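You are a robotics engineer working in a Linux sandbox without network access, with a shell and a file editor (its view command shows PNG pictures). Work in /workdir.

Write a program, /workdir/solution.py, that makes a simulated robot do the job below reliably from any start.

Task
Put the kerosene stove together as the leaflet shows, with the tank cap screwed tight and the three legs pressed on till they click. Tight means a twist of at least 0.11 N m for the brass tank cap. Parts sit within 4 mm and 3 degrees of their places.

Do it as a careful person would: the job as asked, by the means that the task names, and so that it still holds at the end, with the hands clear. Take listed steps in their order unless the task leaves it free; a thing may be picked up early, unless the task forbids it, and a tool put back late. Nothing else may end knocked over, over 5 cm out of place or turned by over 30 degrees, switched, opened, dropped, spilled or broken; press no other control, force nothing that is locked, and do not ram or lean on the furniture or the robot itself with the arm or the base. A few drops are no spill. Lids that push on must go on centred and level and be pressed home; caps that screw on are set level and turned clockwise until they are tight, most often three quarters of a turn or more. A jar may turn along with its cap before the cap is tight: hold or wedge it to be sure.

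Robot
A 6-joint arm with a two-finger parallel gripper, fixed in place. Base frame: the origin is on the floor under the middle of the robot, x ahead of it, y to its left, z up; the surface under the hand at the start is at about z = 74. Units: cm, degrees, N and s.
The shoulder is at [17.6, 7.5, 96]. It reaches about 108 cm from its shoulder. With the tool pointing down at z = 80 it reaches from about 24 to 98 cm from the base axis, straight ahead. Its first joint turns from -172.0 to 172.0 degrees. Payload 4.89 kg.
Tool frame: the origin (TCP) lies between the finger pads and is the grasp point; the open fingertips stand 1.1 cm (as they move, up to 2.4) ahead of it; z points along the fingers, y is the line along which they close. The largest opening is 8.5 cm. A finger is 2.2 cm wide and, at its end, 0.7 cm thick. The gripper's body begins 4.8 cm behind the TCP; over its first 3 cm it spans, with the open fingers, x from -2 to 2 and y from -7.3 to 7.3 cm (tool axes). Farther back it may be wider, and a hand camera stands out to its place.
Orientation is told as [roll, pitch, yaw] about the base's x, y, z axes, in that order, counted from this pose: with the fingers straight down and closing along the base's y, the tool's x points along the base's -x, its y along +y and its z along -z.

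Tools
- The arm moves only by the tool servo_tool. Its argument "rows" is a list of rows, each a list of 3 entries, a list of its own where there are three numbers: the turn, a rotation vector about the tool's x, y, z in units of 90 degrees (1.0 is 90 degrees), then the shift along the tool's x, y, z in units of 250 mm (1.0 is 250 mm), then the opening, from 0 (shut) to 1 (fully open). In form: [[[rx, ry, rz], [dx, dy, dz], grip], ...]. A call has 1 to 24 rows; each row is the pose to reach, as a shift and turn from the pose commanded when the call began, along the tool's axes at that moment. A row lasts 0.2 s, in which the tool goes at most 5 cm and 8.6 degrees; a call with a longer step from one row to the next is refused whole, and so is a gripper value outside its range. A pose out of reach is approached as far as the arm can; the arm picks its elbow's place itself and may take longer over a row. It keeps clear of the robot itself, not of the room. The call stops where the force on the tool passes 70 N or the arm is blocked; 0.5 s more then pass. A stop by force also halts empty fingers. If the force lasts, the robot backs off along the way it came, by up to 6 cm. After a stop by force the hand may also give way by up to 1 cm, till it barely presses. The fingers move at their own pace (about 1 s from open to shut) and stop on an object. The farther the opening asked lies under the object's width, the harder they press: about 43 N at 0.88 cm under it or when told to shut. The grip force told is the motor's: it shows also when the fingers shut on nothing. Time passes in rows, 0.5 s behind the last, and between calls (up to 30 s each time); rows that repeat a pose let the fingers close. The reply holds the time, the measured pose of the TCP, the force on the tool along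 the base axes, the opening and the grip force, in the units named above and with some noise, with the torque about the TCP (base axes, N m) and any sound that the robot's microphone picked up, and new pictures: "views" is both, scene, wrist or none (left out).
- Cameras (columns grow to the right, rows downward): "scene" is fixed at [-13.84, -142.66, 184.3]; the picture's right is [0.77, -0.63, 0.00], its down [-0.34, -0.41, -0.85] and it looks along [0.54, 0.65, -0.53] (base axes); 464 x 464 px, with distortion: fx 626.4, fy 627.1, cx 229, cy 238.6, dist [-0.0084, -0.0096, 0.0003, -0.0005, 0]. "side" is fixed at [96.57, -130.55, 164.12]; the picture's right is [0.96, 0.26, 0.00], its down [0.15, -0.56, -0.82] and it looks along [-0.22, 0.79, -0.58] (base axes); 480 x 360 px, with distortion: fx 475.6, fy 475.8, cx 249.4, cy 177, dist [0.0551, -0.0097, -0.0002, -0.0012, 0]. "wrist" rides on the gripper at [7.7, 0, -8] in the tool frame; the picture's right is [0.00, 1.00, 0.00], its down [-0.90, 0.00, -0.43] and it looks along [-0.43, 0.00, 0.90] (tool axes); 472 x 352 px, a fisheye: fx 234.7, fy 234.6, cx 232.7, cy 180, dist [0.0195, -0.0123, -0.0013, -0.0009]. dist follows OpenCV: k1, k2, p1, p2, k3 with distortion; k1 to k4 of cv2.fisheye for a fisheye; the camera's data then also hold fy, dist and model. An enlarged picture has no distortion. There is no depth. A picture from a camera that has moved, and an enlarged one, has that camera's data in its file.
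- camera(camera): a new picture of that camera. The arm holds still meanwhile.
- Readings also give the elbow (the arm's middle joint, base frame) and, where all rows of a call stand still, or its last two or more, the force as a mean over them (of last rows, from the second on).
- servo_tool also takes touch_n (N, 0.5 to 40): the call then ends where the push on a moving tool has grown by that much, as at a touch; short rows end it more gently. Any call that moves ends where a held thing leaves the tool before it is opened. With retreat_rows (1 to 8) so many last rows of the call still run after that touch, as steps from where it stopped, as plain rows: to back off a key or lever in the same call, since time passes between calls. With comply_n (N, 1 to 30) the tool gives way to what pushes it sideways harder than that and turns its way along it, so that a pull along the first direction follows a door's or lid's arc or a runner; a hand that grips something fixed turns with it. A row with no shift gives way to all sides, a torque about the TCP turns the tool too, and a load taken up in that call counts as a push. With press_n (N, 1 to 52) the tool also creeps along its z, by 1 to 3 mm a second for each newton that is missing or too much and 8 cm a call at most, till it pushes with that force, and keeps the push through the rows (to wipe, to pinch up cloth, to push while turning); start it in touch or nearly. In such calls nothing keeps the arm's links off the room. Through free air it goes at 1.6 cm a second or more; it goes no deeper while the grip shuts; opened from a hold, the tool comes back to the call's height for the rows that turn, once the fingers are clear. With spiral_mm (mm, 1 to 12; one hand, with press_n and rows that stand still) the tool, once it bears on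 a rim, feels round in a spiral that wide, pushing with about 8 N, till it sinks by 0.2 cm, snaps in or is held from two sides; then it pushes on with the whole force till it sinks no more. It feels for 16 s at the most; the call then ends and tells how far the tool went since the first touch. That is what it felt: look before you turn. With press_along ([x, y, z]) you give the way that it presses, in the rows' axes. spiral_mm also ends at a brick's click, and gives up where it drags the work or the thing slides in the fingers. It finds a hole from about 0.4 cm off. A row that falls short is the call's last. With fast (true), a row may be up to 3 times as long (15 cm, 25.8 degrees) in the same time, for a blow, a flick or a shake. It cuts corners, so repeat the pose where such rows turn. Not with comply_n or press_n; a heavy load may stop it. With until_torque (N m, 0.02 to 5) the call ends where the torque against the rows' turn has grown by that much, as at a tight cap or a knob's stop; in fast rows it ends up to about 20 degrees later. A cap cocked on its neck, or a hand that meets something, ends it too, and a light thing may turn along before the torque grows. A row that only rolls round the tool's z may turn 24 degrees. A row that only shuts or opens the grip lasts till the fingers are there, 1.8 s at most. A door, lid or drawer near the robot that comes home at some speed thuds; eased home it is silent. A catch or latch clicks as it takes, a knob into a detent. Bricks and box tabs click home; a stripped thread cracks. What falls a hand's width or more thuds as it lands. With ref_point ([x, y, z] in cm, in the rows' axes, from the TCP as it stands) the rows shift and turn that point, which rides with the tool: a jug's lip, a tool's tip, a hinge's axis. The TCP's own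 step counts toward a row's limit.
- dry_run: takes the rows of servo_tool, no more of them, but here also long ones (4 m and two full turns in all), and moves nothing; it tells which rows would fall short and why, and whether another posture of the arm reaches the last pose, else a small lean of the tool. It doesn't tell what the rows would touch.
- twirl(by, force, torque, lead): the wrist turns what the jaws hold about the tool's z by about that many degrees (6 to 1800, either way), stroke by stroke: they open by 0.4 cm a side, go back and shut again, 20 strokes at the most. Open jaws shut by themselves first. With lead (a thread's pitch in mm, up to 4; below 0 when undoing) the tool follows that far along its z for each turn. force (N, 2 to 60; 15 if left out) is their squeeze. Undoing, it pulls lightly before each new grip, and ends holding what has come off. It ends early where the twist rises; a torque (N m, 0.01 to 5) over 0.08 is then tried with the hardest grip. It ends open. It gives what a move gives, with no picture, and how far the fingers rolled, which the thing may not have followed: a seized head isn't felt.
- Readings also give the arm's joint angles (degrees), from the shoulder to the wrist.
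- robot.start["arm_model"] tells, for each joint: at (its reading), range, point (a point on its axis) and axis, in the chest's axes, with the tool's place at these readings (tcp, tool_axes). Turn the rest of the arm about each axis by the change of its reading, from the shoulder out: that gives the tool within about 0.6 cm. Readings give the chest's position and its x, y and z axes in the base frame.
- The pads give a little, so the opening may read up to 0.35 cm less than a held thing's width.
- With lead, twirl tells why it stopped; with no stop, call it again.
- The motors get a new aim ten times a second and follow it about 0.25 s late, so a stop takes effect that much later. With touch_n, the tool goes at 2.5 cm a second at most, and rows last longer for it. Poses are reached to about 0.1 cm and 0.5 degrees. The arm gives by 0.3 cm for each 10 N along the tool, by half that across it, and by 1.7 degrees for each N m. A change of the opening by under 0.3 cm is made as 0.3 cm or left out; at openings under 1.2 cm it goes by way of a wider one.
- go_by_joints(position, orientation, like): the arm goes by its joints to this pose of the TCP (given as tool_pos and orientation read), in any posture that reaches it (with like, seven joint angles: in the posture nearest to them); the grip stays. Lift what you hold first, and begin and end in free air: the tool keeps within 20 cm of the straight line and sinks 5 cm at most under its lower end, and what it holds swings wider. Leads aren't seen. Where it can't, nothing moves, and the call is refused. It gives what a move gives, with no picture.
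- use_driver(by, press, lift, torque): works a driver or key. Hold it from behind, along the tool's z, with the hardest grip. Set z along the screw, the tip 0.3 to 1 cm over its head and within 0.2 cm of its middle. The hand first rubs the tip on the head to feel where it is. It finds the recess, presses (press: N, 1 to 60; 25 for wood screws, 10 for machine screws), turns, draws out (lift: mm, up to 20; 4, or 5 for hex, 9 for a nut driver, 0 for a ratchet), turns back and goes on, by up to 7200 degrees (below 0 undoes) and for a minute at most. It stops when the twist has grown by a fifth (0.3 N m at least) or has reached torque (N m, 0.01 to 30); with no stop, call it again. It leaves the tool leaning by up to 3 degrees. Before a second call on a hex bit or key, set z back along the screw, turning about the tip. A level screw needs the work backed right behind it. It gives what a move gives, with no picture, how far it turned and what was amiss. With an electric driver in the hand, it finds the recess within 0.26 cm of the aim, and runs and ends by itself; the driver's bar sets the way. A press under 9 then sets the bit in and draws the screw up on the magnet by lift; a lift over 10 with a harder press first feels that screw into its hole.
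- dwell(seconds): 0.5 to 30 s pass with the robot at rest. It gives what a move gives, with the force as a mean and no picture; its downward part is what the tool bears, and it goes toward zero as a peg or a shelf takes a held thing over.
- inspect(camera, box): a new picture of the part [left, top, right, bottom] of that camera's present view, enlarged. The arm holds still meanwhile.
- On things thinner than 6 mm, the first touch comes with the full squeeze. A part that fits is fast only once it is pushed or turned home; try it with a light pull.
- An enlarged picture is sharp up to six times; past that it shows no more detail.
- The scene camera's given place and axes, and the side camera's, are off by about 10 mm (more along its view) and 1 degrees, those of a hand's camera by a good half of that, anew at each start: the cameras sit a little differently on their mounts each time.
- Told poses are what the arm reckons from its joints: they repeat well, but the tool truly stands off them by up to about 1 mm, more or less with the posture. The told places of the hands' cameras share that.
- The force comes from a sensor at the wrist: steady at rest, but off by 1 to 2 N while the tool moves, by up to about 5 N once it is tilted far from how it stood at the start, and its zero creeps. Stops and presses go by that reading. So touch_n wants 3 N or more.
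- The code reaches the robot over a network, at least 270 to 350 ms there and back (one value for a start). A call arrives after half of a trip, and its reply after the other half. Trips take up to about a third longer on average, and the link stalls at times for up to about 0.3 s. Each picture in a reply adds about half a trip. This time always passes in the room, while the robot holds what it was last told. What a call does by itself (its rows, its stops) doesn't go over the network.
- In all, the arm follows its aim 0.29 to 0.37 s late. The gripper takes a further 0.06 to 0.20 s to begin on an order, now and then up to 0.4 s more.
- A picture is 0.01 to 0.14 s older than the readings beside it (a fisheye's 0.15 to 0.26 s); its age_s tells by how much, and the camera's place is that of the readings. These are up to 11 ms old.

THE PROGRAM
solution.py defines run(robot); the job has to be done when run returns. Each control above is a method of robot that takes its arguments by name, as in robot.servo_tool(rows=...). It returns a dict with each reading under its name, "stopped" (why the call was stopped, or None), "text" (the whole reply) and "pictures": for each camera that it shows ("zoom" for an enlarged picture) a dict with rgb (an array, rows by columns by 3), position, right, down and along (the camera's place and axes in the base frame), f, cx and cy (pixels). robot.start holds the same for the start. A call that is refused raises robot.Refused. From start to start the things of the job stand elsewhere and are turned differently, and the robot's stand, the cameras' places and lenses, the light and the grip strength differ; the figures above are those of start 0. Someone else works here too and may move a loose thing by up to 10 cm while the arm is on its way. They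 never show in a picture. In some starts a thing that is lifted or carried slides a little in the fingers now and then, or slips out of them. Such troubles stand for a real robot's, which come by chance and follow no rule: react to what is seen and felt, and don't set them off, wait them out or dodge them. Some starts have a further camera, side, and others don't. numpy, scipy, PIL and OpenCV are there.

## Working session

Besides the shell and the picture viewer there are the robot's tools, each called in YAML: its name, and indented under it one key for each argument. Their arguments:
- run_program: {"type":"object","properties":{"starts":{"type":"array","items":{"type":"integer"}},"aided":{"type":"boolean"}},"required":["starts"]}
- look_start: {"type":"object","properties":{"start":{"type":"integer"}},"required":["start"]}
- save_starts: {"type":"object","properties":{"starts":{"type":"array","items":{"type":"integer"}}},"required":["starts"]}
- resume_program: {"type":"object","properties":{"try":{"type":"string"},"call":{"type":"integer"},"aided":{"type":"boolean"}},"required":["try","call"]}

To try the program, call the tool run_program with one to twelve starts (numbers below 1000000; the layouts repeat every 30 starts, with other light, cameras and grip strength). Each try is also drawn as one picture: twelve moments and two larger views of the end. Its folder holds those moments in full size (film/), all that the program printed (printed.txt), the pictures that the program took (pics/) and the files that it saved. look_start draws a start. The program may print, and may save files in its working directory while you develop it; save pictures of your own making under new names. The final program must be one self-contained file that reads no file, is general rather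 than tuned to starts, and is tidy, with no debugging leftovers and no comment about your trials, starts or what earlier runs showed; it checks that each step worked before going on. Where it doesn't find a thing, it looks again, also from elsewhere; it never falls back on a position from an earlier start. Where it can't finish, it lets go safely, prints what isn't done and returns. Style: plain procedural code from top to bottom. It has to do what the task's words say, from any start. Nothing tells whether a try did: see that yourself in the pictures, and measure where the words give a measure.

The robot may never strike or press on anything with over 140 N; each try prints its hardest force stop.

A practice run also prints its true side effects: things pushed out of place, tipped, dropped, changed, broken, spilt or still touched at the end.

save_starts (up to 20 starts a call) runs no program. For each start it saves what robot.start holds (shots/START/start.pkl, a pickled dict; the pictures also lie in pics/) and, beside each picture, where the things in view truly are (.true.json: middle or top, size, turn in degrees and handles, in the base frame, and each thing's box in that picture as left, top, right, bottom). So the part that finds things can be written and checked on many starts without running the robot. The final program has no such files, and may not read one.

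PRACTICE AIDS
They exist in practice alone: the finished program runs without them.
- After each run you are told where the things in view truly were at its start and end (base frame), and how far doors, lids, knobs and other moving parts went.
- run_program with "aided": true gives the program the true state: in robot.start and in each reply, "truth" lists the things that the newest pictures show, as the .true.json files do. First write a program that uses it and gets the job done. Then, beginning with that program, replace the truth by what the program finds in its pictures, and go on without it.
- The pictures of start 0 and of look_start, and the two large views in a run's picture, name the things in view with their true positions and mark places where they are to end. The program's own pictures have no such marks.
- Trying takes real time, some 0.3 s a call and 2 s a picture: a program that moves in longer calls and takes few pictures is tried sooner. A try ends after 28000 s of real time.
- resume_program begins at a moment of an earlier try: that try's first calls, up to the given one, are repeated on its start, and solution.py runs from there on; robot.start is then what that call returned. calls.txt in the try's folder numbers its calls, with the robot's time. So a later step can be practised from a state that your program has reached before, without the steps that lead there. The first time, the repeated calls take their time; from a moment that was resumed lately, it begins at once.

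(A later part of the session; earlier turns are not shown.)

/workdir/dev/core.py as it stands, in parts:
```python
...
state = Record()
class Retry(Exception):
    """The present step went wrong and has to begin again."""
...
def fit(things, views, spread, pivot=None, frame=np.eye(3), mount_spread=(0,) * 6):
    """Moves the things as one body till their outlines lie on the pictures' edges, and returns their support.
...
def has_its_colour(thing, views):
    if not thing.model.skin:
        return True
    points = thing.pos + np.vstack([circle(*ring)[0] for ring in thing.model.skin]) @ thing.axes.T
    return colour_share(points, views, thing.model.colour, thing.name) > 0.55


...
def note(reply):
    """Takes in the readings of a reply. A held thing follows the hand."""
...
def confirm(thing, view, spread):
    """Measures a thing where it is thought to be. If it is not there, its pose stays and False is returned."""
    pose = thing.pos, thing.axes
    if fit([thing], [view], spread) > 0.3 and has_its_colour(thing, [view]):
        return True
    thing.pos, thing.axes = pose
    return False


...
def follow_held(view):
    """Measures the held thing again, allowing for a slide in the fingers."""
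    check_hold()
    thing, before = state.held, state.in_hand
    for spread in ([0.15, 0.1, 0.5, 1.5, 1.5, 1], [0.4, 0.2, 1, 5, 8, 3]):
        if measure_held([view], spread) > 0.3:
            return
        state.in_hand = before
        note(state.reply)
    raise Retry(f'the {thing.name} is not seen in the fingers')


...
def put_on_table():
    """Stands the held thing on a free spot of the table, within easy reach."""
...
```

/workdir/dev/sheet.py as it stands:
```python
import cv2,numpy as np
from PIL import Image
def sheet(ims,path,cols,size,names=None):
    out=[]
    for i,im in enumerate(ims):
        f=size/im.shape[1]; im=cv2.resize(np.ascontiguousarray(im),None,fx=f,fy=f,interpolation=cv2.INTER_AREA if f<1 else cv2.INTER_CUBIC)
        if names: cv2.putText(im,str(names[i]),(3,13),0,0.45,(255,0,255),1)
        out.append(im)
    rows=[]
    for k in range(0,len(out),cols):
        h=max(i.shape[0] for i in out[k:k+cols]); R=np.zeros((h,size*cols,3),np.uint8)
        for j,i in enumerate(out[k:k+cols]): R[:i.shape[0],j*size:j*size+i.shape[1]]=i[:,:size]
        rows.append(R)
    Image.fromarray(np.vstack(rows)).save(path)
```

```bash
cd /workdir/runs; cut -c1-220 020_start3/trace.txt | tail -45; cat ../dev/sh.py
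```

```text
  49.5 search ['wide sleeve', ''] -> wide sleeve
  49.5 has_its_colour ['cap', ''] -> True
  49.5   fit search cap+0 v[3, 4] s=0.71 pos=[61.27 41.7  74.  ] d=[ 0.02 -0.2   0.  ] tilt=0.0 yaw=-0.0 err [0.07 0.1  0.05] true tilt 0 
  49.5 has_its_colour ['cap', ''] -> True
  49.5 search ['cap', ''] -> cap
  49.5 has_its_colour ['spreader', ''] -> True
  49.5   fit search spreader+0 v[5, 0] s=0.40 pos=[ 47.15 -13.71  74.  ] d=[-0.1   0.04  0.  ] tilt=0.0 yaw=0.0 err [ 0.15 -0.01  0.  ] true tilt 0 
  49.5   fit search spreader+0 v[5, 0] s=0.76 pos=[ 47.17 -13.7   74.  ] d=[0.01 0.   0.  ] tilt=0.0 yaw=12.9 err [ 0.17 -0.    0.  ] true tilt 0 
  49.5 has_its_colour ['spreader', ''] -> True
  49.5 search ['spreader', ''] -> spreader
  69.1 has_its_colour ['cap', ''] -> True
  69.1   fit search cap+0 v[11] s=0.67 pos=[61.18 41.64 74.  ] d=[-0.09 -0.07  0.  ] tilt=0.0 yaw=0.0 err [-0.02  0.04  0.05] true tilt 0 
  69.1 has_its_colour ['cap', ''] -> True
  69.1 search ['cap', '', '', ''] -> cap
  69.1 choose_grasp ['cap'] -> (array([0. , 0. , 2.6]), array([30.,  0., -0.,  0.]), 5.0)
  78.0   fit confirm cap+0 v[12] s=0.65 pos=[61.22 41.7  74.  ] d=[0.04 0.06 0.  ] tilt=0.0 yaw=0.0 err [0.02 0.1  0.05] true tilt 0 
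  78.0 has_its_colour ['cap', ''] -> True
  81.8   fit confirm cap+0 v[13] s=0.55 pos=[61.2  41.74 74.  ] d=[-0.02  0.04  0.  ] tilt=0.0 yaw=0.0 err [-0.    0.14  0.05] true tilt 0 
  81.8 has_its_colour ['cap', ''] -> True
  84.7   move set_opening p=[61.2, 41.71, 76.6] o=[-0.1, -0.2, 30.1] F=[0.8, 0.5, 0.9] w=2.84  None
  86.5   fit measure_held cap+0 v[14] s=0.62 pos=[61.17 41.77 76.96] d=[-0.02  0.09 -0.03] tilt=0.1 yaw=0.0 err [0.08 0.18 0.01] true tilt 0 
  94.1   fit measure_held cap+0 v[15] s=0.23 pos=[64.99 -1.55 92.45] d=[0.07 0.15 0.02] tilt=0.5 yaw=-30.1 err [ 0.2   0.25 -4.4 ] true tilt 6 
  94.1   fit measure_held cap+0 v[15] s=0.24 pos=[64.81 -1.53 92.67] d=[-0.11  0.17  0.24] tilt=3.7 yaw=-30.0 err [ 0.06  0.29 -4.18] true tilt 6 
  94.1 ## Again: the cap is not seen in the fingers.
  95.9   fit measure_held cap+0 v[16] s=0.23 pos=[64.98 -1.64 92.5 ] d=[0.06 0.05 0.08] tilt=0.6 yaw=-30.1 err [ 0.18  0.16 -4.35] true tilt 6 
  95.9   fit measure_held cap+0 v[16] s=0.25 pos=[64.78 -1.65 92.7 ] d=[-0.14  0.04  0.27] tilt=6.3 yaw=-30.0 err [ 0.06  0.18 -4.15] true tilt 6 
  95.9 ## Again: the cap is not seen in the fingers.
  97.7   fit measure_held cap+0 v[17] s=0.24 pos=[64.99 -1.62 92.47] d=[0.07 0.07 0.05] tilt=0.6 yaw=-30.1 err [ 0.2   0.17 -4.38] true tilt 6 
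  97.7   fit measure_held cap+0 v[17] s=0.25 pos=[64.83 -1.63 92.63] d=[-0.09  0.07  0.2 ] tilt=5.2 yaw=-30.1 err [ 0.1   0.18 -4.22] true tilt 6 
  97.7 ## Again: the cap is not seen in the fingers.
  99.5   fit measure_held cap+0 v[18] s=0.24 pos=[64.98 -1.62 92.49] d=[0.06 0.07 0.06] tilt=0.6 yaw=-30.1 err [ 0.18  0.18 -4.36] true tilt 6 
  99.5   fit measure_held cap+0 v[18] s=0.25 pos=[64.83 -1.46 92.64] d=[-0.09  0.23  0.21] tilt=3.5 yaw=-30.0 err [ 0.07  0.32 -4.21] true tilt 6 
  99.5 ## Again: the cap is not seen in the fingers.
 101.3   fit measure_held cap+0 v[19] s=0.24 pos=[64.96 -1.62 92.51] d=[0.04 0.08 0.08] tilt=0.6 yaw=-30.1 err [ 0.17  0.18 -4.34] true tilt 6 
 101.3   fit measure_held cap+0 v[19] s=0.26 pos=[64.83 -1.45 92.62] d=[-0.09  0.25  0.2 ] tilt=3.3 yaw=-30.0 err [ 0.07  0.34 -4.23] true tilt 6 
 101.3 ## Again: the cap is not seen in the fingers.
 103.0   fit measure_held cap+0 v[20] s=0.23 pos=[64.98 -1.6  92.49] d=[0.06 0.09 0.06] tilt=0.6 yaw=-30.1 err [ 0.19  0.19 -4.36] true tilt 6 
 103.0   fit measure_held cap+0 v[20] s=0.26 pos=[64.91 -1.46 92.55] d=[-0.01  0.24  0.12] tilt=3.0 yaw=-30.0 err [ 0.13  0.31 -4.3 ] true tilt 6 
 103.0 ## Again: the cap is not seen in the fingers.
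 104.9   fit measure_held cap+0 v[21] s=0.22 pos=[64.97 -1.59 92.5 ] d=[0.05 0.1  0.07] tilt=0.5 yaw=-30.1 err [ 0.18  0.21 -4.35] true tilt 6 
 104.9   fit measure_held cap+0 v[21] s=0.26 pos=[64.79 -1.46 92.71] d=[-0.13  0.23  0.28] tilt=3.1 yaw=-30.0 err [ 0.02  0.36 -4.14] true tilt 6 
 104.9 ## Again: the cap is not seen in the fingers.
 104.9 ## Stopped: the cap could not be fitted. Not done: cap, narrow sleeve, spreader, wide sleeve, jacket, leg 1, leg 2, leg 3, top ring, pan support
 123.6   move set_opening p=[51.19, -29.54, 76.09] o=[-0.1, -0.4, -44.9] F=[-0.3, 0.1, 2.6] w=5.0  None
 125.3 put_on_table [] -> None
import pickle,sys
sys.path.insert(0,'/workdir/dev')
from sheet import sheet
ims=[];names=[]
for r in sys.argv[1].split(','):
    L=pickle.load(open(f'/workdir/runs/{r}/log.pkl','rb'))
    for i in eval(sys.argv[2]): ims.append(L[i]['cam']['rgb']); names.append(f"{r[-2:]} {i} {L[i]['tag']}")
print([(i,l['tag']) for i,l in enumerate(L)] if len(sys.argv)>5 else '')
sheet(ims,'/workdir/dev/t.png',int(sys.argv[3]),int(sys.argv[4]),names)
```

```bash
cd /workdir/runs; cut -c1-220 020_start0/trace.txt | sed -n 120,150p; cd ../dev; python3 sh.py 020_start3 "[13,14,15,16]" 2 700; cp t.png t1.png;  python3 sh.py 020_start0 "[29,30,31,32]" 2 700
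```

```text
 206.1   fit measure_held narrow sleeve+0 v[26] s=0.64 pos=[75.15 -5.2  85.9 ] d=[ 0.04  0.01 -0.03] tilt=0.1 yaw=30.0 err [ 0.05 -0.   -0.  ] true tilt 0 
 206.1   fit follow_stove tank+1 v[26] s=0.70 pos=[75.11 -5.23 74.  ] d=[0.02 0.03 0.  ] tilt=0.0 yaw=-1.0 err [ 0.01 -0.03  0.  ] true tilt 0 
 213.3   move lower_till_touch p=[75.2, -5.16, 87.99] o=[-0.1, 0.2, 0.0] F=[1.0, 0.2, 0.7] w=7.2  stopped in row 13: the force on the tool changed by as much 
 213.3   fit measure_held narrow sleeve+0 v[27] s=0.75 pos=[75.05 -5.22 83.46] d=[-0.11 -0.03  0.06] tilt=0.6 yaw=30.0 err [-0.12 -0.02  0.06] true tilt 0 
 213.3 gap_over_seat ['narrow sleeve'] -> 0.060971389287246325
 216.7   move set_opening p=[75.12, -5.1, 88.07] o=[-0.1, 0.2, 0.0] F=[-0.2, 0.1, 0.4] w=8.51  None
 218.2   fit follow_stove tank+1 v[28] s=0.78 pos=[75.1  -5.25 74.  ] d=[-0.01 -0.02  0.  ] tilt=0.0 yaw=-1.0 err [ 0.   -0.05  0.  ] true tilt 0 
 218.2   fit is_in_place narrow sleeve+0 v[28] s=0.71 pos=[75.01 -5.2  83.47] d=[-0.05  0.02  0.07] tilt=0.5 yaw=30.0 err [-0.07 -0.09  0.07] true tilt 0 
 218.2   fit is_in_place narrow sleeve+0 v[28] s=0.70 pos=[75.08 -5.18 83.4 ] d=[0.03 0.05 0.  ] tilt=0.0 yaw=30.0 err [-0.02 -0.08  0.  ] true tilt 0 
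 218.2 is_in_place ['narrow sleeve', ''] -> True
 218.2 ## Fitted the narrow sleeve.
 220.9 has_its_colour ['spreader', ''] -> True
 220.9   fit search spreader+0 v[29] s=0.49 pos=[52.18 -8.78 74.  ] d=[0.   0.01 0.  ] tilt=0.0 yaw=0.0 err [-0.02 -0.08  0.  ] true tilt 0 
 220.9   fit search spreader+0 v[29] s=0.73 pos=[52.18 -8.78 74.  ] d=[0. 0. 0.] tilt=0.0 yaw=40.7 err [-0.02 -0.08  0.  ] true tilt 0 
 220.9 has_its_colour ['spreader', ''] -> True
 220.9 search ['spreader', '', '', ''] -> spreader
 220.9 choose_grasp ['spreader'] -> (array([0.  , 0.  , 3.43]), array([-19.29,   0.  ,  -0.  ,   0.  ]), 4.0)
 229.5   fit confirm spreader+0 v[30] s=0.74 pos=[52.25 -8.75 74.  ] d=[0.07 0.03 0.  ] tilt=0.0 yaw=40.8 err [ 0.05 -0.05  0.  ] true tilt 0 
 229.5 has_its_colour ['spreader', ''] -> True
 232.9   fit confirm spreader+0 v[31] s=0.64 pos=[52.3  -8.77 74.  ] d=[ 0.05 -0.02  0.  ] tilt=0.0 yaw=40.7 err [ 0.1  -0.07  0.  ] true tilt 0 
 232.9 has_its_colour ['spreader', ''] -> False
 235.1 ## Again: the spreader is no longer where it was seen.
 239.9 has_its_colour ['spreader', ''] -> True
 239.9   fit search spreader+0 v[32] s=0.49 pos=[52.18 -8.75 74.  ] d=[-0.06 -0.    0.  ] tilt=0.0 yaw=0.0 err [-0.02 -0.05  0.  ] true tilt 0 
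 239.9   fit search spreader+0 v[32] s=0.73 pos=[52.19 -8.75 74.  ] d=[ 0.01 -0.    0.  ] tilt=0.0 yaw=40.6 err [-0.01 -0.05  0.  ] true tilt 0 
 239.9 has_its_colour ['spreader', ''] -> True
 239.9 search ['spreader', '', '', ''] -> spreader
 239.9 choose_grasp ['spreader'] -> (array([0.  , 0.  , 3.43]), array([-19.36,   0.  ,  -0.  ,   0.  ]), 4.0)
 248.6   fit confirm spreader+0 v[33] s=0.74 pos=[52.26 -8.77 74.  ] d=[ 0.07 -0.02  0.  ] tilt=0.0 yaw=40.7 err [ 0.06 -0.07  0.  ] true tilt 0 
 248.6 has_its_colour ['spreader', ''] -> True
 252.1   fit confirm spreader+0 v[34] s=0.64 pos=[52.25 -8.76 74.  ] d=[-0.    0.02  0.  ] tilt=0.0 yaw=40.7 err [ 0.05 -0.06  0.  ] true tilt 0 
```

View /workdir/dev/t1.png

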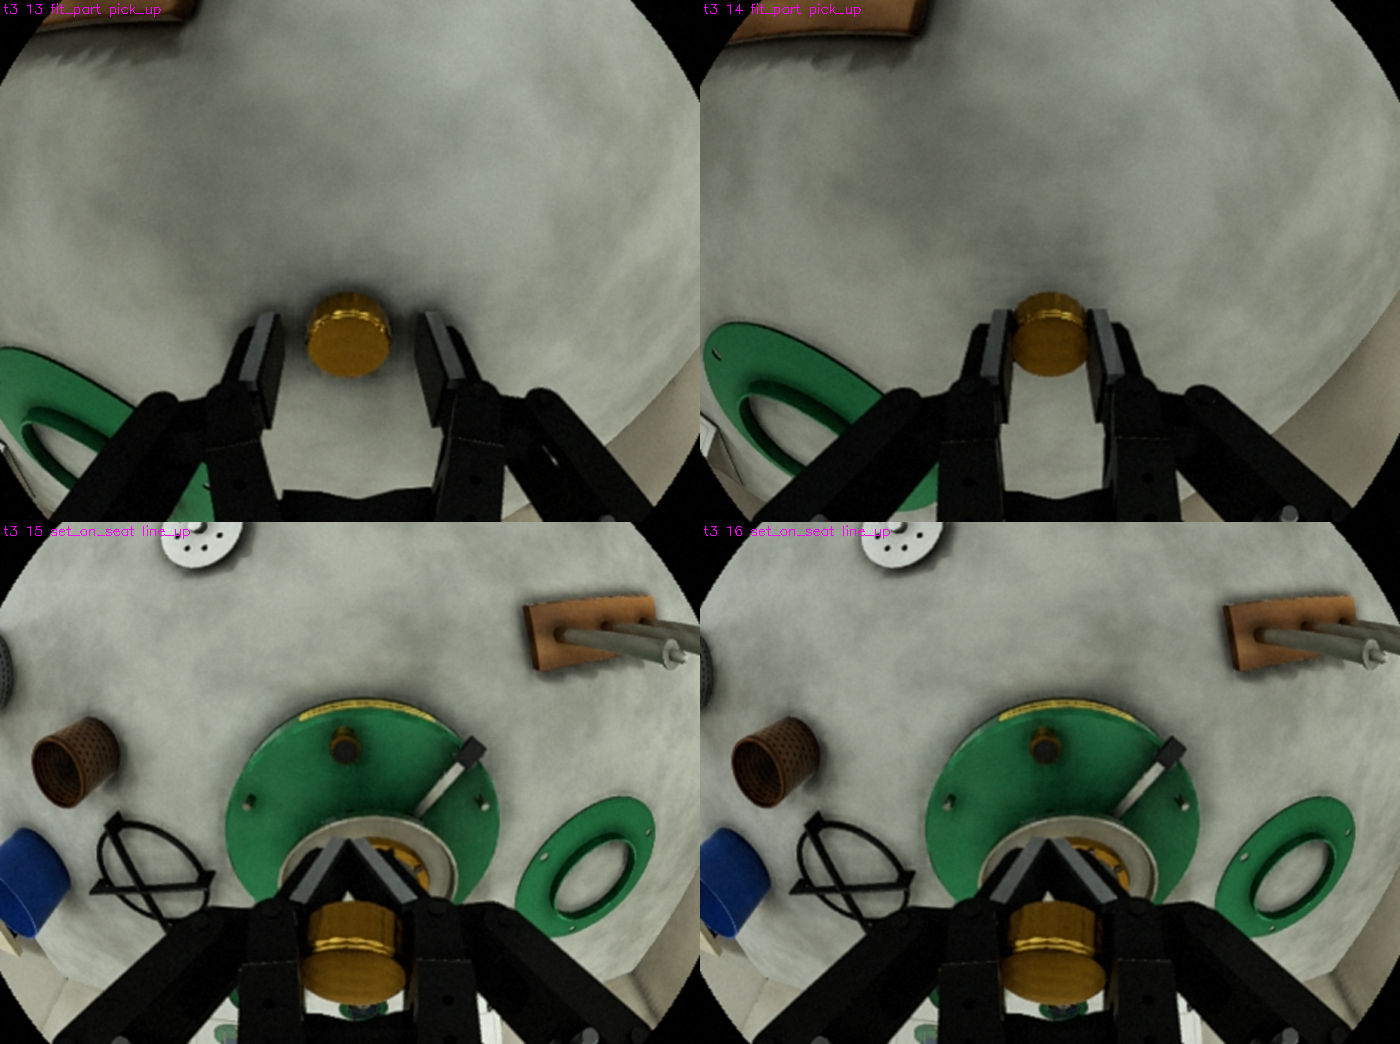

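View /workdir/dev/t.png

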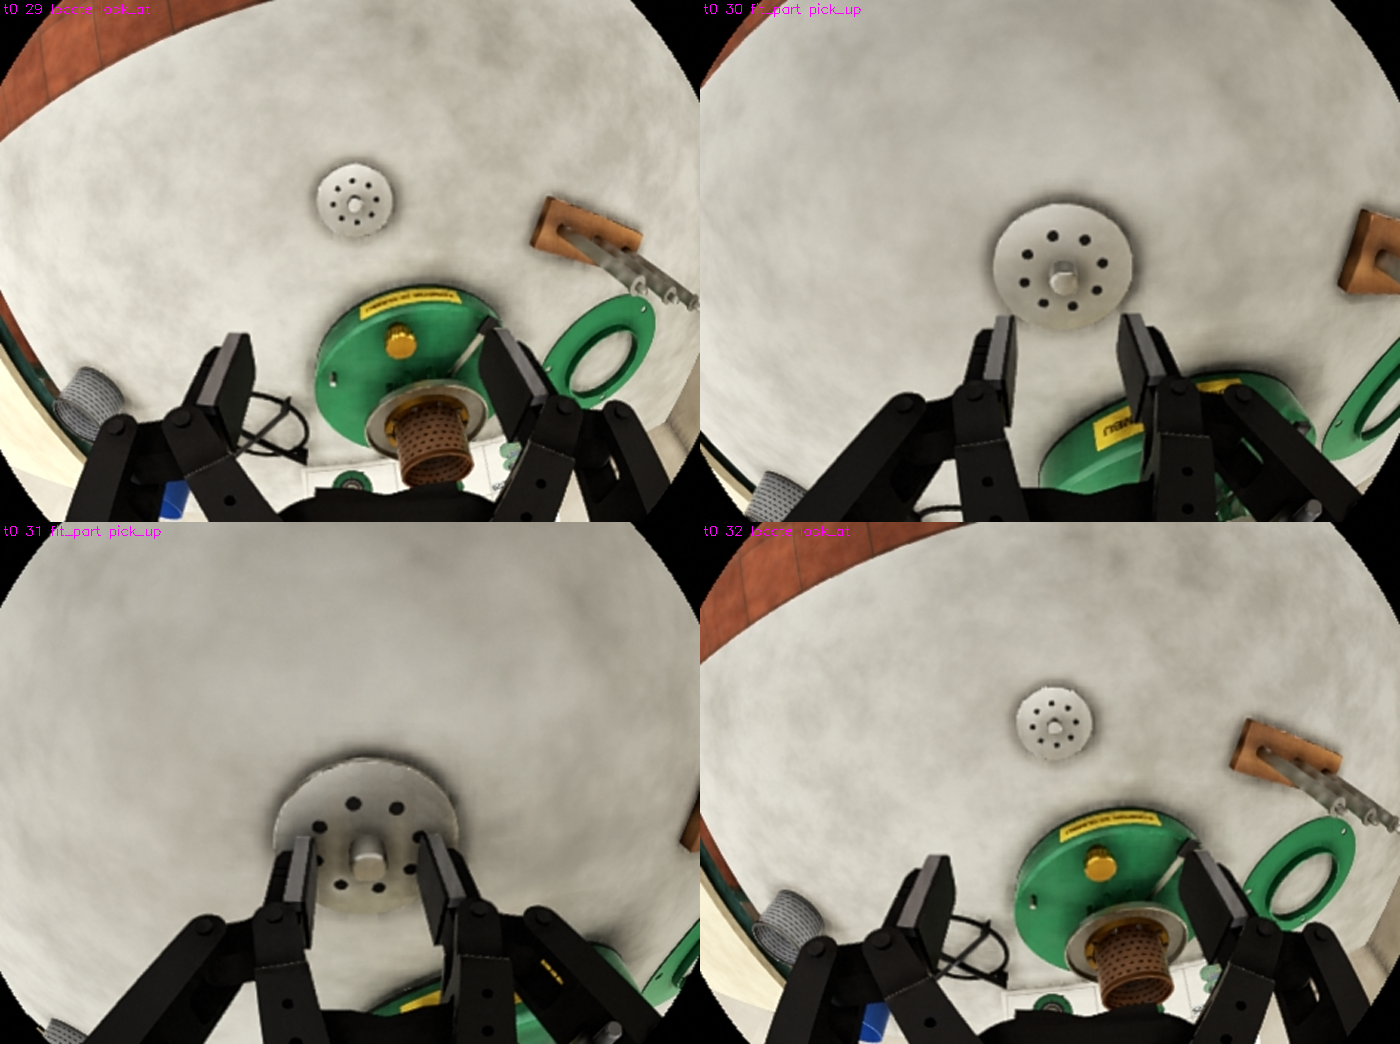

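```bash
cd /workdir/runs/020_start3; ls . film pics | head -60; sed -n 28,60p calls.txt | cut -c1-400
```

```text
.:
calls.txt
film
film.png
log.pkl
pics
printed.txt
solution.py
trace.txt

film:
00_0s.png
01_6s.png
02_20s.png
03_33s.png
04_41s.png
05_67s.png
06_78s.png
07_94s.png
08_100s.png
09_105s.png
10_124s.png
11_129s.png

pics:
000_scene.json
000_scene.png
000_side.json
000_side.png
000_wrist.json
000_wrist.png
002_wrist.json
002_wrist.png
005_wrist.json
005_wrist.png
007_wrist.json
007_wrist.png
010_wrist.json
010_wrist.png
012_wrist.json
012_wrist.png
015_wrist.json
015_wrist.png
018_wrist.json
018_wrist.png
020_wrist.json
020_wrist.png
023_wrist.json
023_wrist.png
025_wrist.json
025_wrist.png
028_wrist.json
028_wrist.png
032_wrist.json
032_wrist.png
036_wrist.json
036_wrist.png
038_wrist.json
038_wrist.png
042_wrist.json
28 78.4 s camera
29 81.8 s servo_tool
30 82.2 s camera
31 84.7 s servo_tool
32 86.5 s servo_tool
33 86.9 s camera
34 89.5 s servo_tool
35 94.1 s servo_tool
36 94.5 s camera
37 95.9 s servo_tool
38 96.3 s camera
39 97.7 s servo_tool
40 98.1 s camera
41 99.5 s servo_tool
42 99.8 s camera
43 101.3 s servo_tool
44 101.6 s camera
45 103.0 s servo_tool
46 103.4 s camera
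47 104.9 s servo_tool
48 105.2 s camera
49 109.1 s servo_tool
50 116.7 s servo_tool
51 120.5 s servo_tool
52 121.8 s servo_tool
53 123.6 s servo_tool
54 125.3 s servo_tool
55 126.9 s servo_tool
56 128.7 s servo_tool
```

View /workdir/runs/020_start3/film.png

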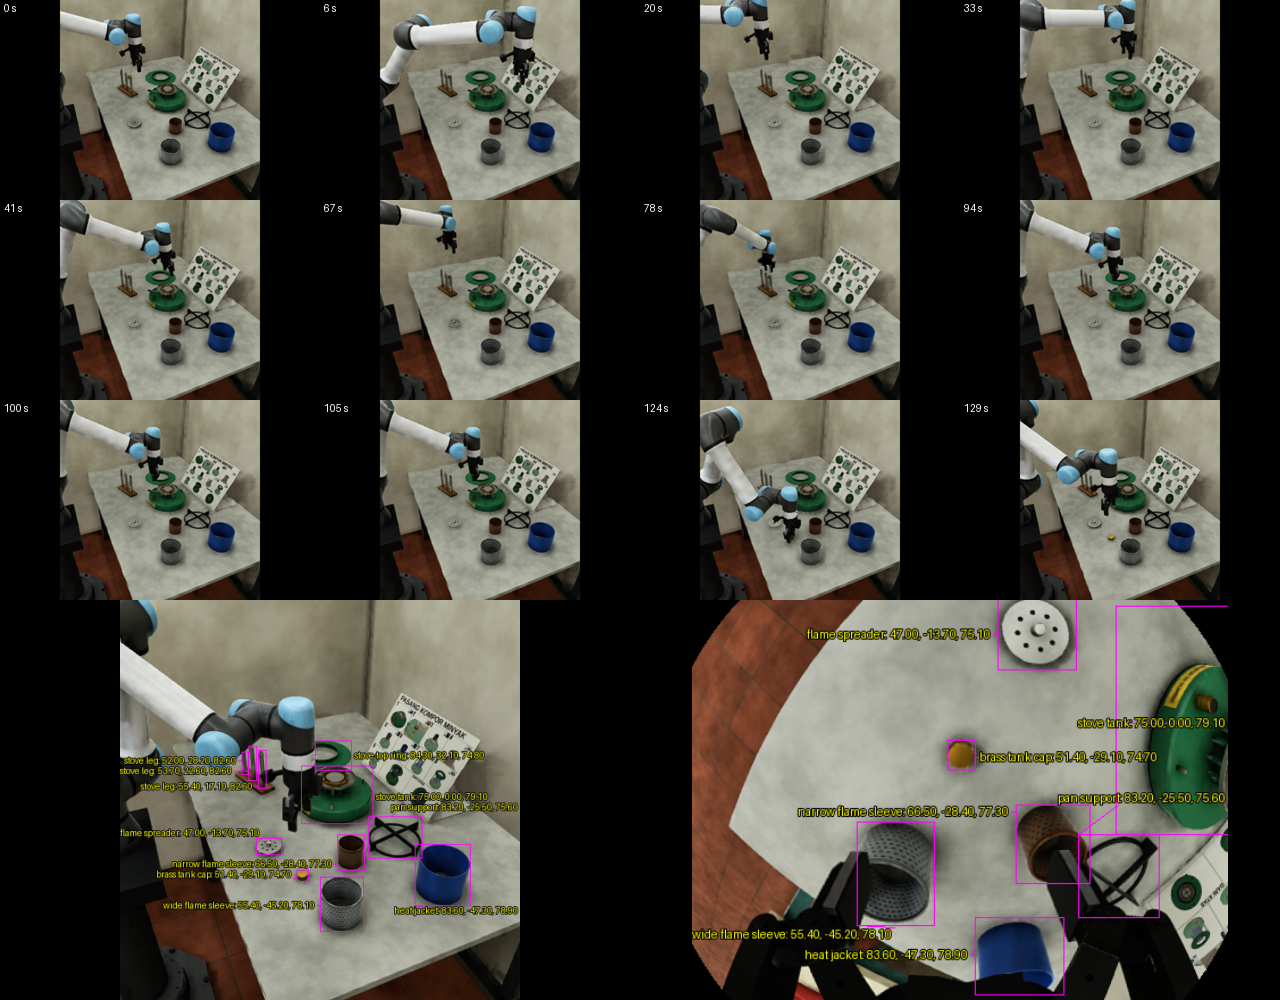

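```bash
cd /workdir/dev; python3 - <<'E'
s=open('core.py').read()
s=s.replace("""    if fit([thing], [view], spread) > 0.3 and has_its_colour(thing, [view]):
        return True
""","""    found = fit([thing], [view], spread)
    if found > 0.5 or found > 0.3 and has_its_colour(thing, [view]):
        return True
""")
s=s.replace("""        note(state.reply)
    raise Retry(f'the {thing.name} is not seen in the fingers')""","""        note(state.reply)
    put_on_table()
    raise Retry(f'the {thing.name} has shifted too far in the fingers')""")
open('core.py','w').write(s)
E
cat core.py wrap.py > ../solution.py
```

```text
(no output)
```

run_program:
  starts: [0,3,8,19]
  aided: true

```text
start 0: the program ran to its end; ended at 617 s after 304 calls; force stops 0; side effects: none; picture: runs/021_start0/film.png
truly, at the start (base frame, cm): stove tank middle [75.0, -5.0, 79.1], turned -90.0 degrees; narrow flame sleeve middle [60.5, -24.9, 77.3], turned -99.0 degrees; wide flame sleeve middle [73.7, -56.8, 78.1], turned 2.0 degrees; heat jacket middle [95.1, -54.8, 78.9], turned 40.0 degrees; flame spreader middle [52.2, -8.7, 75.1], turned -94.0 degrees; stove top ring middle [83.4, 25.6, 74.8], turned -71.0 degrees; pan support middle [83.3, -29.6, 75.6], turned -50.0 degrees; brass tank cap middle [52.5, -0.1, 74.7], turned 138.0 degrees; stove leg middle [63.4, 24.2, 82.6], turned -113.0 degrees; stove leg middle [61.1, 18.8, 82.6], turned -113.0 degrees; stove leg middle [58.8, 13.5, 82.6], turned -113.0 degrees
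truly, at the end (base frame, cm): stove tank middle [75.1, -5.9, 79.1], turned -95.0 degrees; narrow flame sleeve middle [75.1, -5.9, 86.7], turned -69.0 degrees; wide flame sleeve middle [75.1, -6.0, 87.5], turned 48.0 degrees; heat jacket middle [75.2, -5.9, 88.3], turned 161.0 degrees; flame spreader middle [75.2, -5.9, 90.5], turned -75.0 degrees; stove top ring middle [75.2, -5.9, 93.0], turned -96.0 degrees; pan support middle [75.2, -5.9, 94.1], turned -6.0 degrees; brass tank cap middle [64.8, -6.7, 81.2], turned -133.0 degrees; stove leg middle [68.9, -14.7, 86.2], turned -74.0 degrees; stove leg middle [70.6, 3.9, 86.2], turned 137.0 degrees; stove leg middle [85.9, -6.9, 86.2], turned -128.0 degrees; stove leaflet middle [104.9, -5.0, 87.3], turned -90.0 degrees; peg board middle [61.1, 18.8, 75.4], turned -113.0 degrees
614 The stove is put together.
cpu 40 pics 100

start 3: the program ran to its end; ended at 597 s after 271 calls; force stops 0; side effects: none; picture: runs/021_start3/film.png
truly, at the start (base frame, cm): stove tank middle [75.0, 0.0, 79.1], turned -90.0 degrees; narrow flame sleeve middle [66.5, -28.4, 77.3], turned -87.0 degrees; wide flame sleeve middle [55.4, -45.2, 78.1], turned 29.0 degrees; heat jacket middle [83.6, -47.3, 78.9], turned 173.0 degrees; flame spreader middle [47.0, -13.7, 75.1], turned 148.0 degrees; stove top ring middle [84.3, 32.1, 74.8], turned -83.0 degrees; pan support middle [83.2, -25.5, 75.6], turned 100.0 degrees; brass tank cap middle [61.2, 41.6, 74.7], turned -48.0 degrees; stove leg middle [52.0, 28.2, 82.6], turned -73.0 degrees; stove leg middle [53.7, 22.6, 82.6], turned -73.0 degrees; stove leg middle [55.4, 17.1, 82.6], turned -73.0 degrees; peg board middle [53.7, 22.6, 75.4], turned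 -73.0 degrees
truly, at the end (base frame, cm): stove tank middle [75.1, -0.5, 79.1], turned -92.0 degrees; narrow flame sleeve middle [75.1, -0.4, 86.7], turned -57.0 degrees; wide flame sleeve middle [53.8, -53.8, 79.1], turned -13.0 degrees; heat jacket middle [83.6, -47.3, 78.9], turned 173.0 degrees; flame spreader middle [75.1, -0.4, 90.5], turned 166.0 degrees; stove top ring middle [84.3, 32.1, 74.8], turned -83.0 degrees; pan support middle [83.2, -25.5, 75.6], turned 100.0 degrees; brass tank cap middle [64.8, -1.8, 81.2], turned -77.0 degrees; stove leg middle [52.0, 28.2, 82.6], turned -73.0 degrees; stove leg middle [53.7, 22.6, 82.6], turned -73.0 degrees; stove leg middle [55.4, 17.1, 82.6], turned -73.0 degrees; peg board middle [53.7, 22.6, 75.4], turned -73.0 degrees
267 Again: the spreader left the fingers.
329 Again: the wide sleeve left the fingers.
373 Again: the wide sleeve is no longer where it was seen.
417 Again: the wide sleeve is no longer where it was seen.
462 Again: the wide sleeve is no longer where it was seen.
507 Again: the wide sleeve is no longer where it was seen.
551 Again: the wide sleeve is no longer where it was seen.
593 Again: the wide sleeve is no longer where it was seen.
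595 Stopped: the wide sleeve could not be fitted. Not done: wide sleeve, jacket, leg 1, leg 2, leg 3, top ring, pan support
cpu 40 pics 105

start 8: the program ran to its end; ended at 662 s after 307 calls; force stops 0; side effects: none; picture: runs/021_start8/film.png
truly, at the start (base frame, cm): stove tank middle [70.0, -5.0, 79.1], turned -90.0 degrees; narrow flame sleeve middle [59.2, -26.5, 77.3], turned -87.0 degrees; wide flame sleeve middle [66.4, -50.6, 78.1], turned 68.0 degrees; heat jacket middle [88.4, -52.9, 78.9], turned 144.0 degrees; flame spreader middle [41.4, -21.3, 75.1], turned 81.0 degrees; stove top ring middle [76.1, 25.2, 74.8], turned -87.0 degrees; pan support middle [79.0, -28.5, 75.6], turned -45.0 degrees; brass tank cap middle [37.7, 14.2, 74.7], turned 97.0 degrees; stove leg middle [59.5, 28.3, 82.6], turned -90.0 degrees; stove leg middle [59.5, 22.5, 82.6], turned -90.0 degrees; stove leg middle [59.5, 16.7, 82.6], turned -90.0 degrees
truly, at the end (base frame, cm): stove tank middle [69.8, -5.2, 79.1], turned -91.0 degrees; narrow flame sleeve middle [69.7, -5.1, 86.7], turned -43.0 degrees; wide flame sleeve middle [69.9, -5.2, 87.5], turned 115.0 degrees; heat jacket middle [69.8, -5.1, 88.3], turned -95.0 degrees; flame spreader middle [69.7, -5.2, 90.5], turned 119.0 degrees; stove top ring middle [69.8, -5.2, 93.0], turned -91.0 degrees; pan support middle [69.9, -5.1, 94.1], turned -1.0 degrees; brass tank cap middle [59.5, -6.7, 81.2], turned 88.0 degrees; stove leg middle [64.2, -14.4, 86.2], turned -46.0 degrees; stove leg middle [64.6, 4.3, 86.2], turned 133.0 degrees; stove leg middle [80.6, -5.4, 86.2], turned -117.0 degrees; stove leaflet middle [101.0, -5.0, 87.3], turned -90.0 degrees; peg board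 middle [59.5, 22.5, 75.4], turned -90.0 degrees
79 Again: the cap is no longer where it was seen.
660 The stove is put together.
cpu 41 pics 102

start 19: the program ran to its end; ended at 704 s after 326 calls; force stops 0; side effects: none; picture: runs/021_start19/film.png
truly, at the start (base frame, cm): stove tank middle [65.9, -5.7, 79.1], turned -87.0 degrees; narrow flame sleeve middle [52.5, -34.2, 77.3], turned 75.0 degrees; wide flame sleeve middle [46.2, -59.5, 78.1], turned 116.0 degrees; heat jacket middle [71.7, -60.4, 78.9], turned 92.0 degrees; flame spreader middle [43.7, -13.7, 75.1], turned -37.0 degrees; stove top ring middle [82.7, 29.3, 74.8], turned 6.0 degrees; pan support middle [72.4, -34.8, 75.6], turned -33.0 degrees; brass tank cap middle [52.9, 37.8, 74.7], turned -71.0 degrees; stove leg middle [46.6, 14.3, 82.6], turned -112.0 degrees; stove leg middle [44.4, 8.9, 82.6], turned -112.0 degrees; stove leg middle [42.3, 3.5, 82.6], turned -112.0 degrees; peg board middle [44.4, 8.9, 75.4], turned -112.0 degrees
truly, at the end (base frame, cm): stove tank middle [65.7, -6.1, 79.1], turned -88.0 degrees; narrow flame sleeve middle [65.6, -6.1, 86.7], turned 122.0 degrees; wide flame sleeve middle [65.6, -6.0, 87.5], turned -171.0 degrees; heat jacket middle [65.8, -6.0, 88.3], turned 152.0 degrees; flame spreader middle [65.6, -6.1, 90.5], turned -2.0 degrees; stove top ring middle [65.6, -6.1, 93.0], turned 32.0 degrees; pan support middle [65.6, -6.0, 94.1], turned 3.0 degrees; brass tank cap middle [55.5, -8.3, 81.2], turned -100.0 degrees; stove leg middle [60.6, -15.6, 86.2], turned -50.0 degrees; stove leg middle [59.9, 3.1, 86.2], turned 131.0 degrees; stove leg middle [76.5, -5.7, 86.2], turned -120.0 degrees; stove leaflet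 middle [96.4, -10.3, 87.3], turned -90.0 degrees; peg board middle [44.4, 8.9, 75.4], turned -112.0 degrees
222 Again: the narrow sleeve left the fingers.
326 Again: the wide sleeve left the fingers.
701 Stopped: not in place at the end: jacket. Not done: see above
cpu 41 pics 107
```

```bash
cd /workdir/runs; grep -n -v "has_its_colour" 021_start3/trace.txt | cut -c1-200 | sed -n '95,175p'
```

```text
128: 244.4   fit search spreader+0 v[30] s=0.35 pos=[ 47.16 -13.7   74.  ] d=[-0.01  0.    0.  ] tilt=0.0 yaw=0.0 err [ 0.16 -0.    0.  ] true tilt 0 
129: 244.4   fit search spreader+0 v[30] s=0.73 pos=[ 47.16 -13.71  74.  ] d=[ 0.01 -0.01  0.  ] tilt=0.0 yaw=13.1 err [ 0.16 -0.01  0.  ] true tilt 0 
131: 244.4 search ['spreader', '', '', ''] -> spreader
132: 244.4 choose_grasp ['spreader'] -> (array([0.  , 0.  , 3.43]), array([-31.92,   0.  ,  -0.  ,   0.  ]), 4.0)
133: 253.4   fit confirm spreader+0 v[31] s=0.75 pos=[ 47.23 -13.7   74.  ] d=[0.06 0.01 0.  ] tilt=0.0 yaw=13.1 err [0.23 0.   0.  ] true tilt 0 
134: 257.2   fit confirm spreader+0 v[32] s=0.65 pos=[ 47.24 -13.72  74.  ] d=[ 0.01 -0.02  0.  ] tilt=0.0 yaw=13.1 err [ 0.24 -0.02  0.  ] true tilt 0 
135: 260.2   move set_opening p=[47.2, -13.74, 77.41] o=[0.0, -0.1, -32.0] F=[1.1, -0.4, 1.0] w=1.36  None
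136: 262.0   fit measure_held spreader+0 v[33] s=0.64 pos=[ 47.31 -13.64  77.07] d=[0.07 0.09 0.02] tilt=0.2 yaw=13.1 err [0.31 0.06 0.07] true tilt 0 
137: 267.3   move travel p=[62.01, -6.68, 95.27] o=[-0.1, 0.0, -14.9] F=[-0.6, 0.1, 0.3] w=0.0 thud stopped in row 7: the held thing left the tool; the commande
138: 267.3 ## Again: the spreader left the fingers.
139: 271.3   fit confirm spreader+0 v[34] s=0.12 pos=[61.93 -5.83 91.82] d=[-0.13  0.75 -0.07] tilt=0.1 yaw=31.4 err [ 4.23  2.77 17.82] true tilt 0 
141: 271.3   fit search spreader+0 v[34] s=0.38 pos=[57.88 -8.5  74.  ] d=[0.02 0.18 0.  ] tilt=0.0 yaw=0.0 err [0.18 0.1  0.  ] true tilt 0 
142: 271.3   fit search spreader+0 v[34] s=0.81 pos=[57.88 -8.52 74.  ] d=[ 0.01 -0.02  0.  ] tilt=0.0 yaw=24.4 err [0.18 0.08 0.  ] true tilt 0 
144: 271.3 search ['spreader', '', '', ''] -> spreader
145: 271.3 choose_grasp ['spreader'] -> (array([0.  , 0.  , 3.43]), array([-5.63,  0.  , -0.  ,  0.  ]), 4.0)
146: 280.4   fit confirm spreader+0 v[35] s=0.73 pos=[57.93 -8.53 74.  ] d=[ 0.05 -0.01  0.  ] tilt=0.0 yaw=24.6 err [0.23 0.07 0.  ] true tilt 0 
147: 284.2   fit confirm spreader+0 v[36] s=0.63 pos=[57.93 -8.5  74.  ] d=[-0.    0.03  0.  ] tilt=0.0 yaw=24.6 err [0.23 0.1  0.  ] true tilt 0 
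148: 287.1   move set_opening p=[57.93, -8.58, 77.45] o=[-0.1, -0.1, -5.7] F=[0.6, 0.2, 1.7] w=1.36  None
149: 288.9   fit measure_held spreader+0 v[37] s=0.63 pos=[57.94 -8.43 77.01] d=[0.   0.16 0.04] tilt=0.6 yaw=24.7 err [0.25 0.06 0.01] true tilt 0 
150: 294.4   fit measure_held spreader+0 v[38] s=0.66 pos=[75.22 -0.36 91.91] d=[-0.05 -0.05  0.04] tilt=0.2 yaw=30.3 err [0.12 0.14 0.11] true tilt 1 
151: 294.4   fit follow_stove tank+2 v[38] s=0.67 pos=[75.25 -0.39 74.  ] d=[-0.03  0.02  0.  ] tilt=0.0 yaw=-2.4 err [0.15 0.11 0.  ] true tilt 0 
152: 301.1   move lower_till_touch p=[75.3, -0.42, 92.85] o=[-0.1, -0.6, 0.2] F=[0.7, 0.3, 0.9] w=1.36  stopped in row 13: the force on the tool changed by as much 
153: 301.1   fit measure_held spreader+0 v[39] s=0.63 pos=[75.27 -0.32 89.51] d=[ 0.   -0.01  0.02] tilt=0.7 yaw=30.7 err [0.18 0.08 0.11] true tilt 0 
154: 301.1 gap_over_seat ['spreader'] -> 0.11030457860320553
155: 304.8   move set_opening p=[75.3, -0.42, 92.94] o=[-0.1, -0.6, 0.2] F=[0.3, 0.6, 0.4] w=3.48  None
156: 306.4   fit follow_stove tank+2 v[40] s=0.72 pos=[75.26 -0.39 74.  ] d=[ 0. -0.  0.] tilt=0.0 yaw=-2.4 err [0.16 0.11 0.  ] true tilt 0 
157: 306.4   fit is_in_place spreader+0 v[40] s=0.80 pos=[75.3  -0.32 89.37] d=[ 0.04  0.01 -0.03] tilt=0.5 yaw=31.1 err [ 0.2   0.08 -0.03] true tilt 0 
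158: 306.4   fit is_in_place spreader+0 v[40] s=0.80 pos=[75.29 -0.32 89.4 ] d=[0.02 0.   0.  ] tilt=0.0 yaw=31.1 err [ 0.19  0.08 -0.  ] true tilt 0 
159: 306.4 is_in_place ['spreader', ''] -> True
160: 306.4 ## Fitted the spreader.
162: 310.3   fit search wide sleeve+0 v[41] s=0.48 pos=[ 55.48 -45.26  74.  ] d=[-0.43  0.31  0.  ] tilt=0.0 yaw=0.0 err [ 0.08 -0.06  0.  ] true tilt 0 
164: 310.3 search ['wide sleeve', '', '', ''] -> wide sleeve
165: 310.3 choose_grasp ['wide sleeve'] -> (array([-4.28, -2.47,  9.28]), array([-59.99,   0.  ,  -0.  ,   0.  ]), 2.4)
166: 317.8   fit confirm wide sleeve+0 v[42] s=0.58 pos=[ 55.51 -45.26  74.  ] d=[0.03 0.   0.  ] tilt=0.0 yaw=0.0 err [ 0.11 -0.06  0.  ] true tilt 0 
167: 321.6   fit confirm wide sleeve+0 v[43] s=0.62 pos=[ 55.49 -45.25  74.  ] d=[-0.02  0.    0.  ] tilt=0.0 yaw=0.0 err [ 0.09 -0.05  0.  ] true tilt 0 
168: 324.4   move set_opening p=[51.25, -47.8, 83.29] o=[-0.1, -0.1, -59.8] F=[0.8, 0.5, 0.5] w=0.4  None
169: 326.3   fit measure_held wide sleeve+0 v[44] s=0.59 pos=[ 55.48 -45.2   77.01] d=[0.01 0.04 0.02] tilt=0.4 yaw=-0.1 err [0.11 0.   0.01] true tilt 0 
170: 329.1   move travel p=[51.28, -47.74, 102.28] o=[-0.2, -0.1, -59.9] F=[0.3, 0.2, -0.1] w=0.0 thud stopped in row 7: the held thing left the tool; the commande
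171: 329.1 ## Again: the wide sleeve left the fingers.
172: 333.4   fit confirm wide sleeve+0 v[45] s=0.06 pos=[ 55.65 -44.86  92.77] d=[ 0.15  0.32 -0.22] tilt=2.9 yaw=-0.1 err [ 1.78  8.74 17.77] true tilt 90 
174: 333.4   fit search wide sleeve+0 v[45] s=0.28 pos=[ 53.51 -52.52  74.  ] d=[-0.59 -0.69  0.  ] tilt=0.0 yaw=-0.0 err [-0.29  1.28 -1.  ] true tilt 90 
175: 333.4 search ['wide sleeve', '', '', ''] -> None
176: 337.1   fit confirm wide sleeve+0 v[46] s=0.09 pos=[ 55.42 -45.84  93.2 ] d=[-0.08 -0.66  0.21] tilt=4.6 yaw=-0.1 err [ 1.95  7.95 18.19] true tilt 90 
178: 337.1   fit search wide sleeve+0 v[46] s=0.21 pos=[ 53.44 -54.1   74.  ] d=[-0.31 -0.18  0.  ] tilt=0.0 yaw=0.0 err [-0.36 -0.3  -1.  ] true tilt 90 
179: 337.1 search ['wide sleeve', '', '', ''] -> None
180: 342.7   fit confirm wide sleeve+0 v[47] s=0.11 pos=[ 54.51 -45.42  93.19] d=[-1.   -0.24  0.2 ] tilt=4.9 yaw=-0.1 err [ 0.92  8.65 18.17] true tilt 90 
182: 342.7   fit search wide sleeve+0 v[47] s=0.32 pos=[ 53.73 -54.47  74.  ] d=[-0.03  0.16  0.  ] tilt=0.0 yaw=0.0 err [-0.07 -0.67 -1.  ] true tilt 90 
184: 342.7   fit search wide sleeve+0 v[47] s=0.27 pos=[ 54.61 -51.53  74.  ] d=[-0.2  -0.05  0.  ] tilt=0.0 yaw=0.0 err [ 0.81  2.27 -1.  ] true tilt 90 
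185: 342.7 search ['wide sleeve', '', '', ''] -> None
187: 362.9   fit search wide sleeve+0 v[53, 52] s=0.53 pos=[26.19 -0.15 74.  ] d=[-0.76 -0.4   0.  ] tilt=0.0 yaw=-0.0 err [-27.61  53.65  -1.  ] true tilt 90 
191: 362.9   fit search wide sleeve+0 v[49, 48] s=0.28 pos=[ 53.63 -54.6   74.  ] d=[0.08 0.1  0.  ] tilt=0.0 yaw=-0.0 err [-0.17 -0.8  -1.  ] true tilt 90 
193: 362.9 search ['wide sleeve', ''] -> wide sleeve
194: 362.9 choose_grasp ['wide sleeve'] -> (array([0.  , 4.94, 9.28]), array([-0.,  0., -0.,  0.]), 2.4)
195: 370.7   fit confirm wide sleeve+0 v[54] s=0.08 pos=[25.45  0.05 74.  ] d=[-0.74  0.2   0.  ] tilt=0.0 yaw=-0.0 err [-28.35  53.85  -1.  ] true tilt 90 
196: 373.1 ## Again: the wide sleeve is no longer where it was seen.
201: 376.7 search ['wide sleeve', '', '', ''] -> None
206: 380.4 search ['wide sleeve', '', '', ''] -> None
211: 385.8 search ['wide sleeve', '', '', ''] -> None
213: 407.0   fit search wide sleeve+0 v[63, 62] s=0.52 pos=[26.18 -0.03 74.  ] d=[-0.42 -0.98  0.  ] tilt=0.0 yaw=-0.0 err [-27.62  53.77  -1.  ] true tilt 90 
216: 407.0   fit search wide sleeve+0 v[59, 58] s=0.30 pos=[ 53.74 -54.68  74.  ] d=[-0.16  0.37  0.  ] tilt=0.0 yaw=-0.0 err [-0.06 -0.88 -1.  ] true tilt 90 
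219: 407.0 search ['wide sleeve', ''] -> wide sleeve
220: 407.0 choose_grasp ['wide sleeve'] -> (array([0.  , 4.94, 9.28]), array([-0.,  0., -0.,  0.]), 2.4)
221: 414.8   fit confirm wide sleeve+0 v[64] s=0.10 pos=[25.47  0.65 74.  ] d=[-0.71  0.67  0.  ] tilt=0.0 yaw=-0.0 err [-28.33  54.45  -1.  ] true tilt 90 
222: 417.2 ## Again: the wide sleeve is no longer where it was seen.
227: 420.7 search ['wide sleeve', '', '', ''] -> None
232: 424.3 search ['wide sleeve', '', '', ''] -> None
237: 429.7 search ['wide sleeve', '', '', ''] -> None
239: 451.8   fit search wide sleeve+0 v[73, 72] s=0.53 pos=[26.18 -0.01 74.  ] d=[-0.42 -0.96  0.  ] tilt=0.0 yaw=0.0 err [-27.62  53.79  -1.  ] true tilt 90 
242: 451.8   fit search wide sleeve+0 v[69, 68] s=0.30 pos=[ 53.71 -54.59  74.  ] d=[0.16 0.11 0.  ] tilt=0.0 yaw=-0.0 err [-0.09 -0.79 -1.  ] true tilt 90 
245: 451.8 search ['wide sleeve', ''] -> wide sleeve
246: 451.8 choose_grasp ['wide sleeve'] -> (array([0.  , 4.94, 9.28]), array([ 0.,  0., -0.,  0.]), 2.4)
247: 459.8   fit confirm wide sleeve+0 v[74] s=0.09 pos=[25.52  0.18 74.  ] d=[-0.66  0.19  0.  ] tilt=0.0 yaw=0.0 err [-28.28  53.98  -1.  ] true tilt 90 
248: 462.2 ## Again: the wide sleeve is no longer where it was seen.
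253: 465.6 search ['wide sleeve', '', '', ''] -> None
258: 469.3 search ['wide sleeve', '', '', ''] -> None
262: 474.7 search ['wide sleeve', '', '', ''] -> None
264: 496.5   fit search wide sleeve+0 v[83, 82] s=0.51 pos=[26.21  0.02 74.  ] d=[-0.74 -0.58  0.  ] tilt=0.0 yaw=-0.0 err [-27.59  53.82  -1.  ] true tilt 90 
267: 496.5   fit search wide sleeve+0 v[79, 78] s=0.31 pos=[ 53.73 -54.59  74.  ] d=[0.18 0.11 0.  ] tilt=0.0 yaw=-0.0 err [-0.07 -0.79 -1.  ] true tilt 90 
270: 496.5 search ['wide sleeve', ''] -> wide sleeve
271: 496.5 choose_grasp ['wide sleeve'] -> (array([0.  , 4.94, 9.28]), array([-0.,  0., -0.,  0.]), 2.4)
272: 504.5   fit confirm wide sleeve+0 v[84] s=0.09 pos=[25.48  0.28 74.  ] d=[-0.73  0.26  0.  ] tilt=0.0 yaw=-0.0 err [-28.32  54.08  -1.  ] true tilt 90 
```

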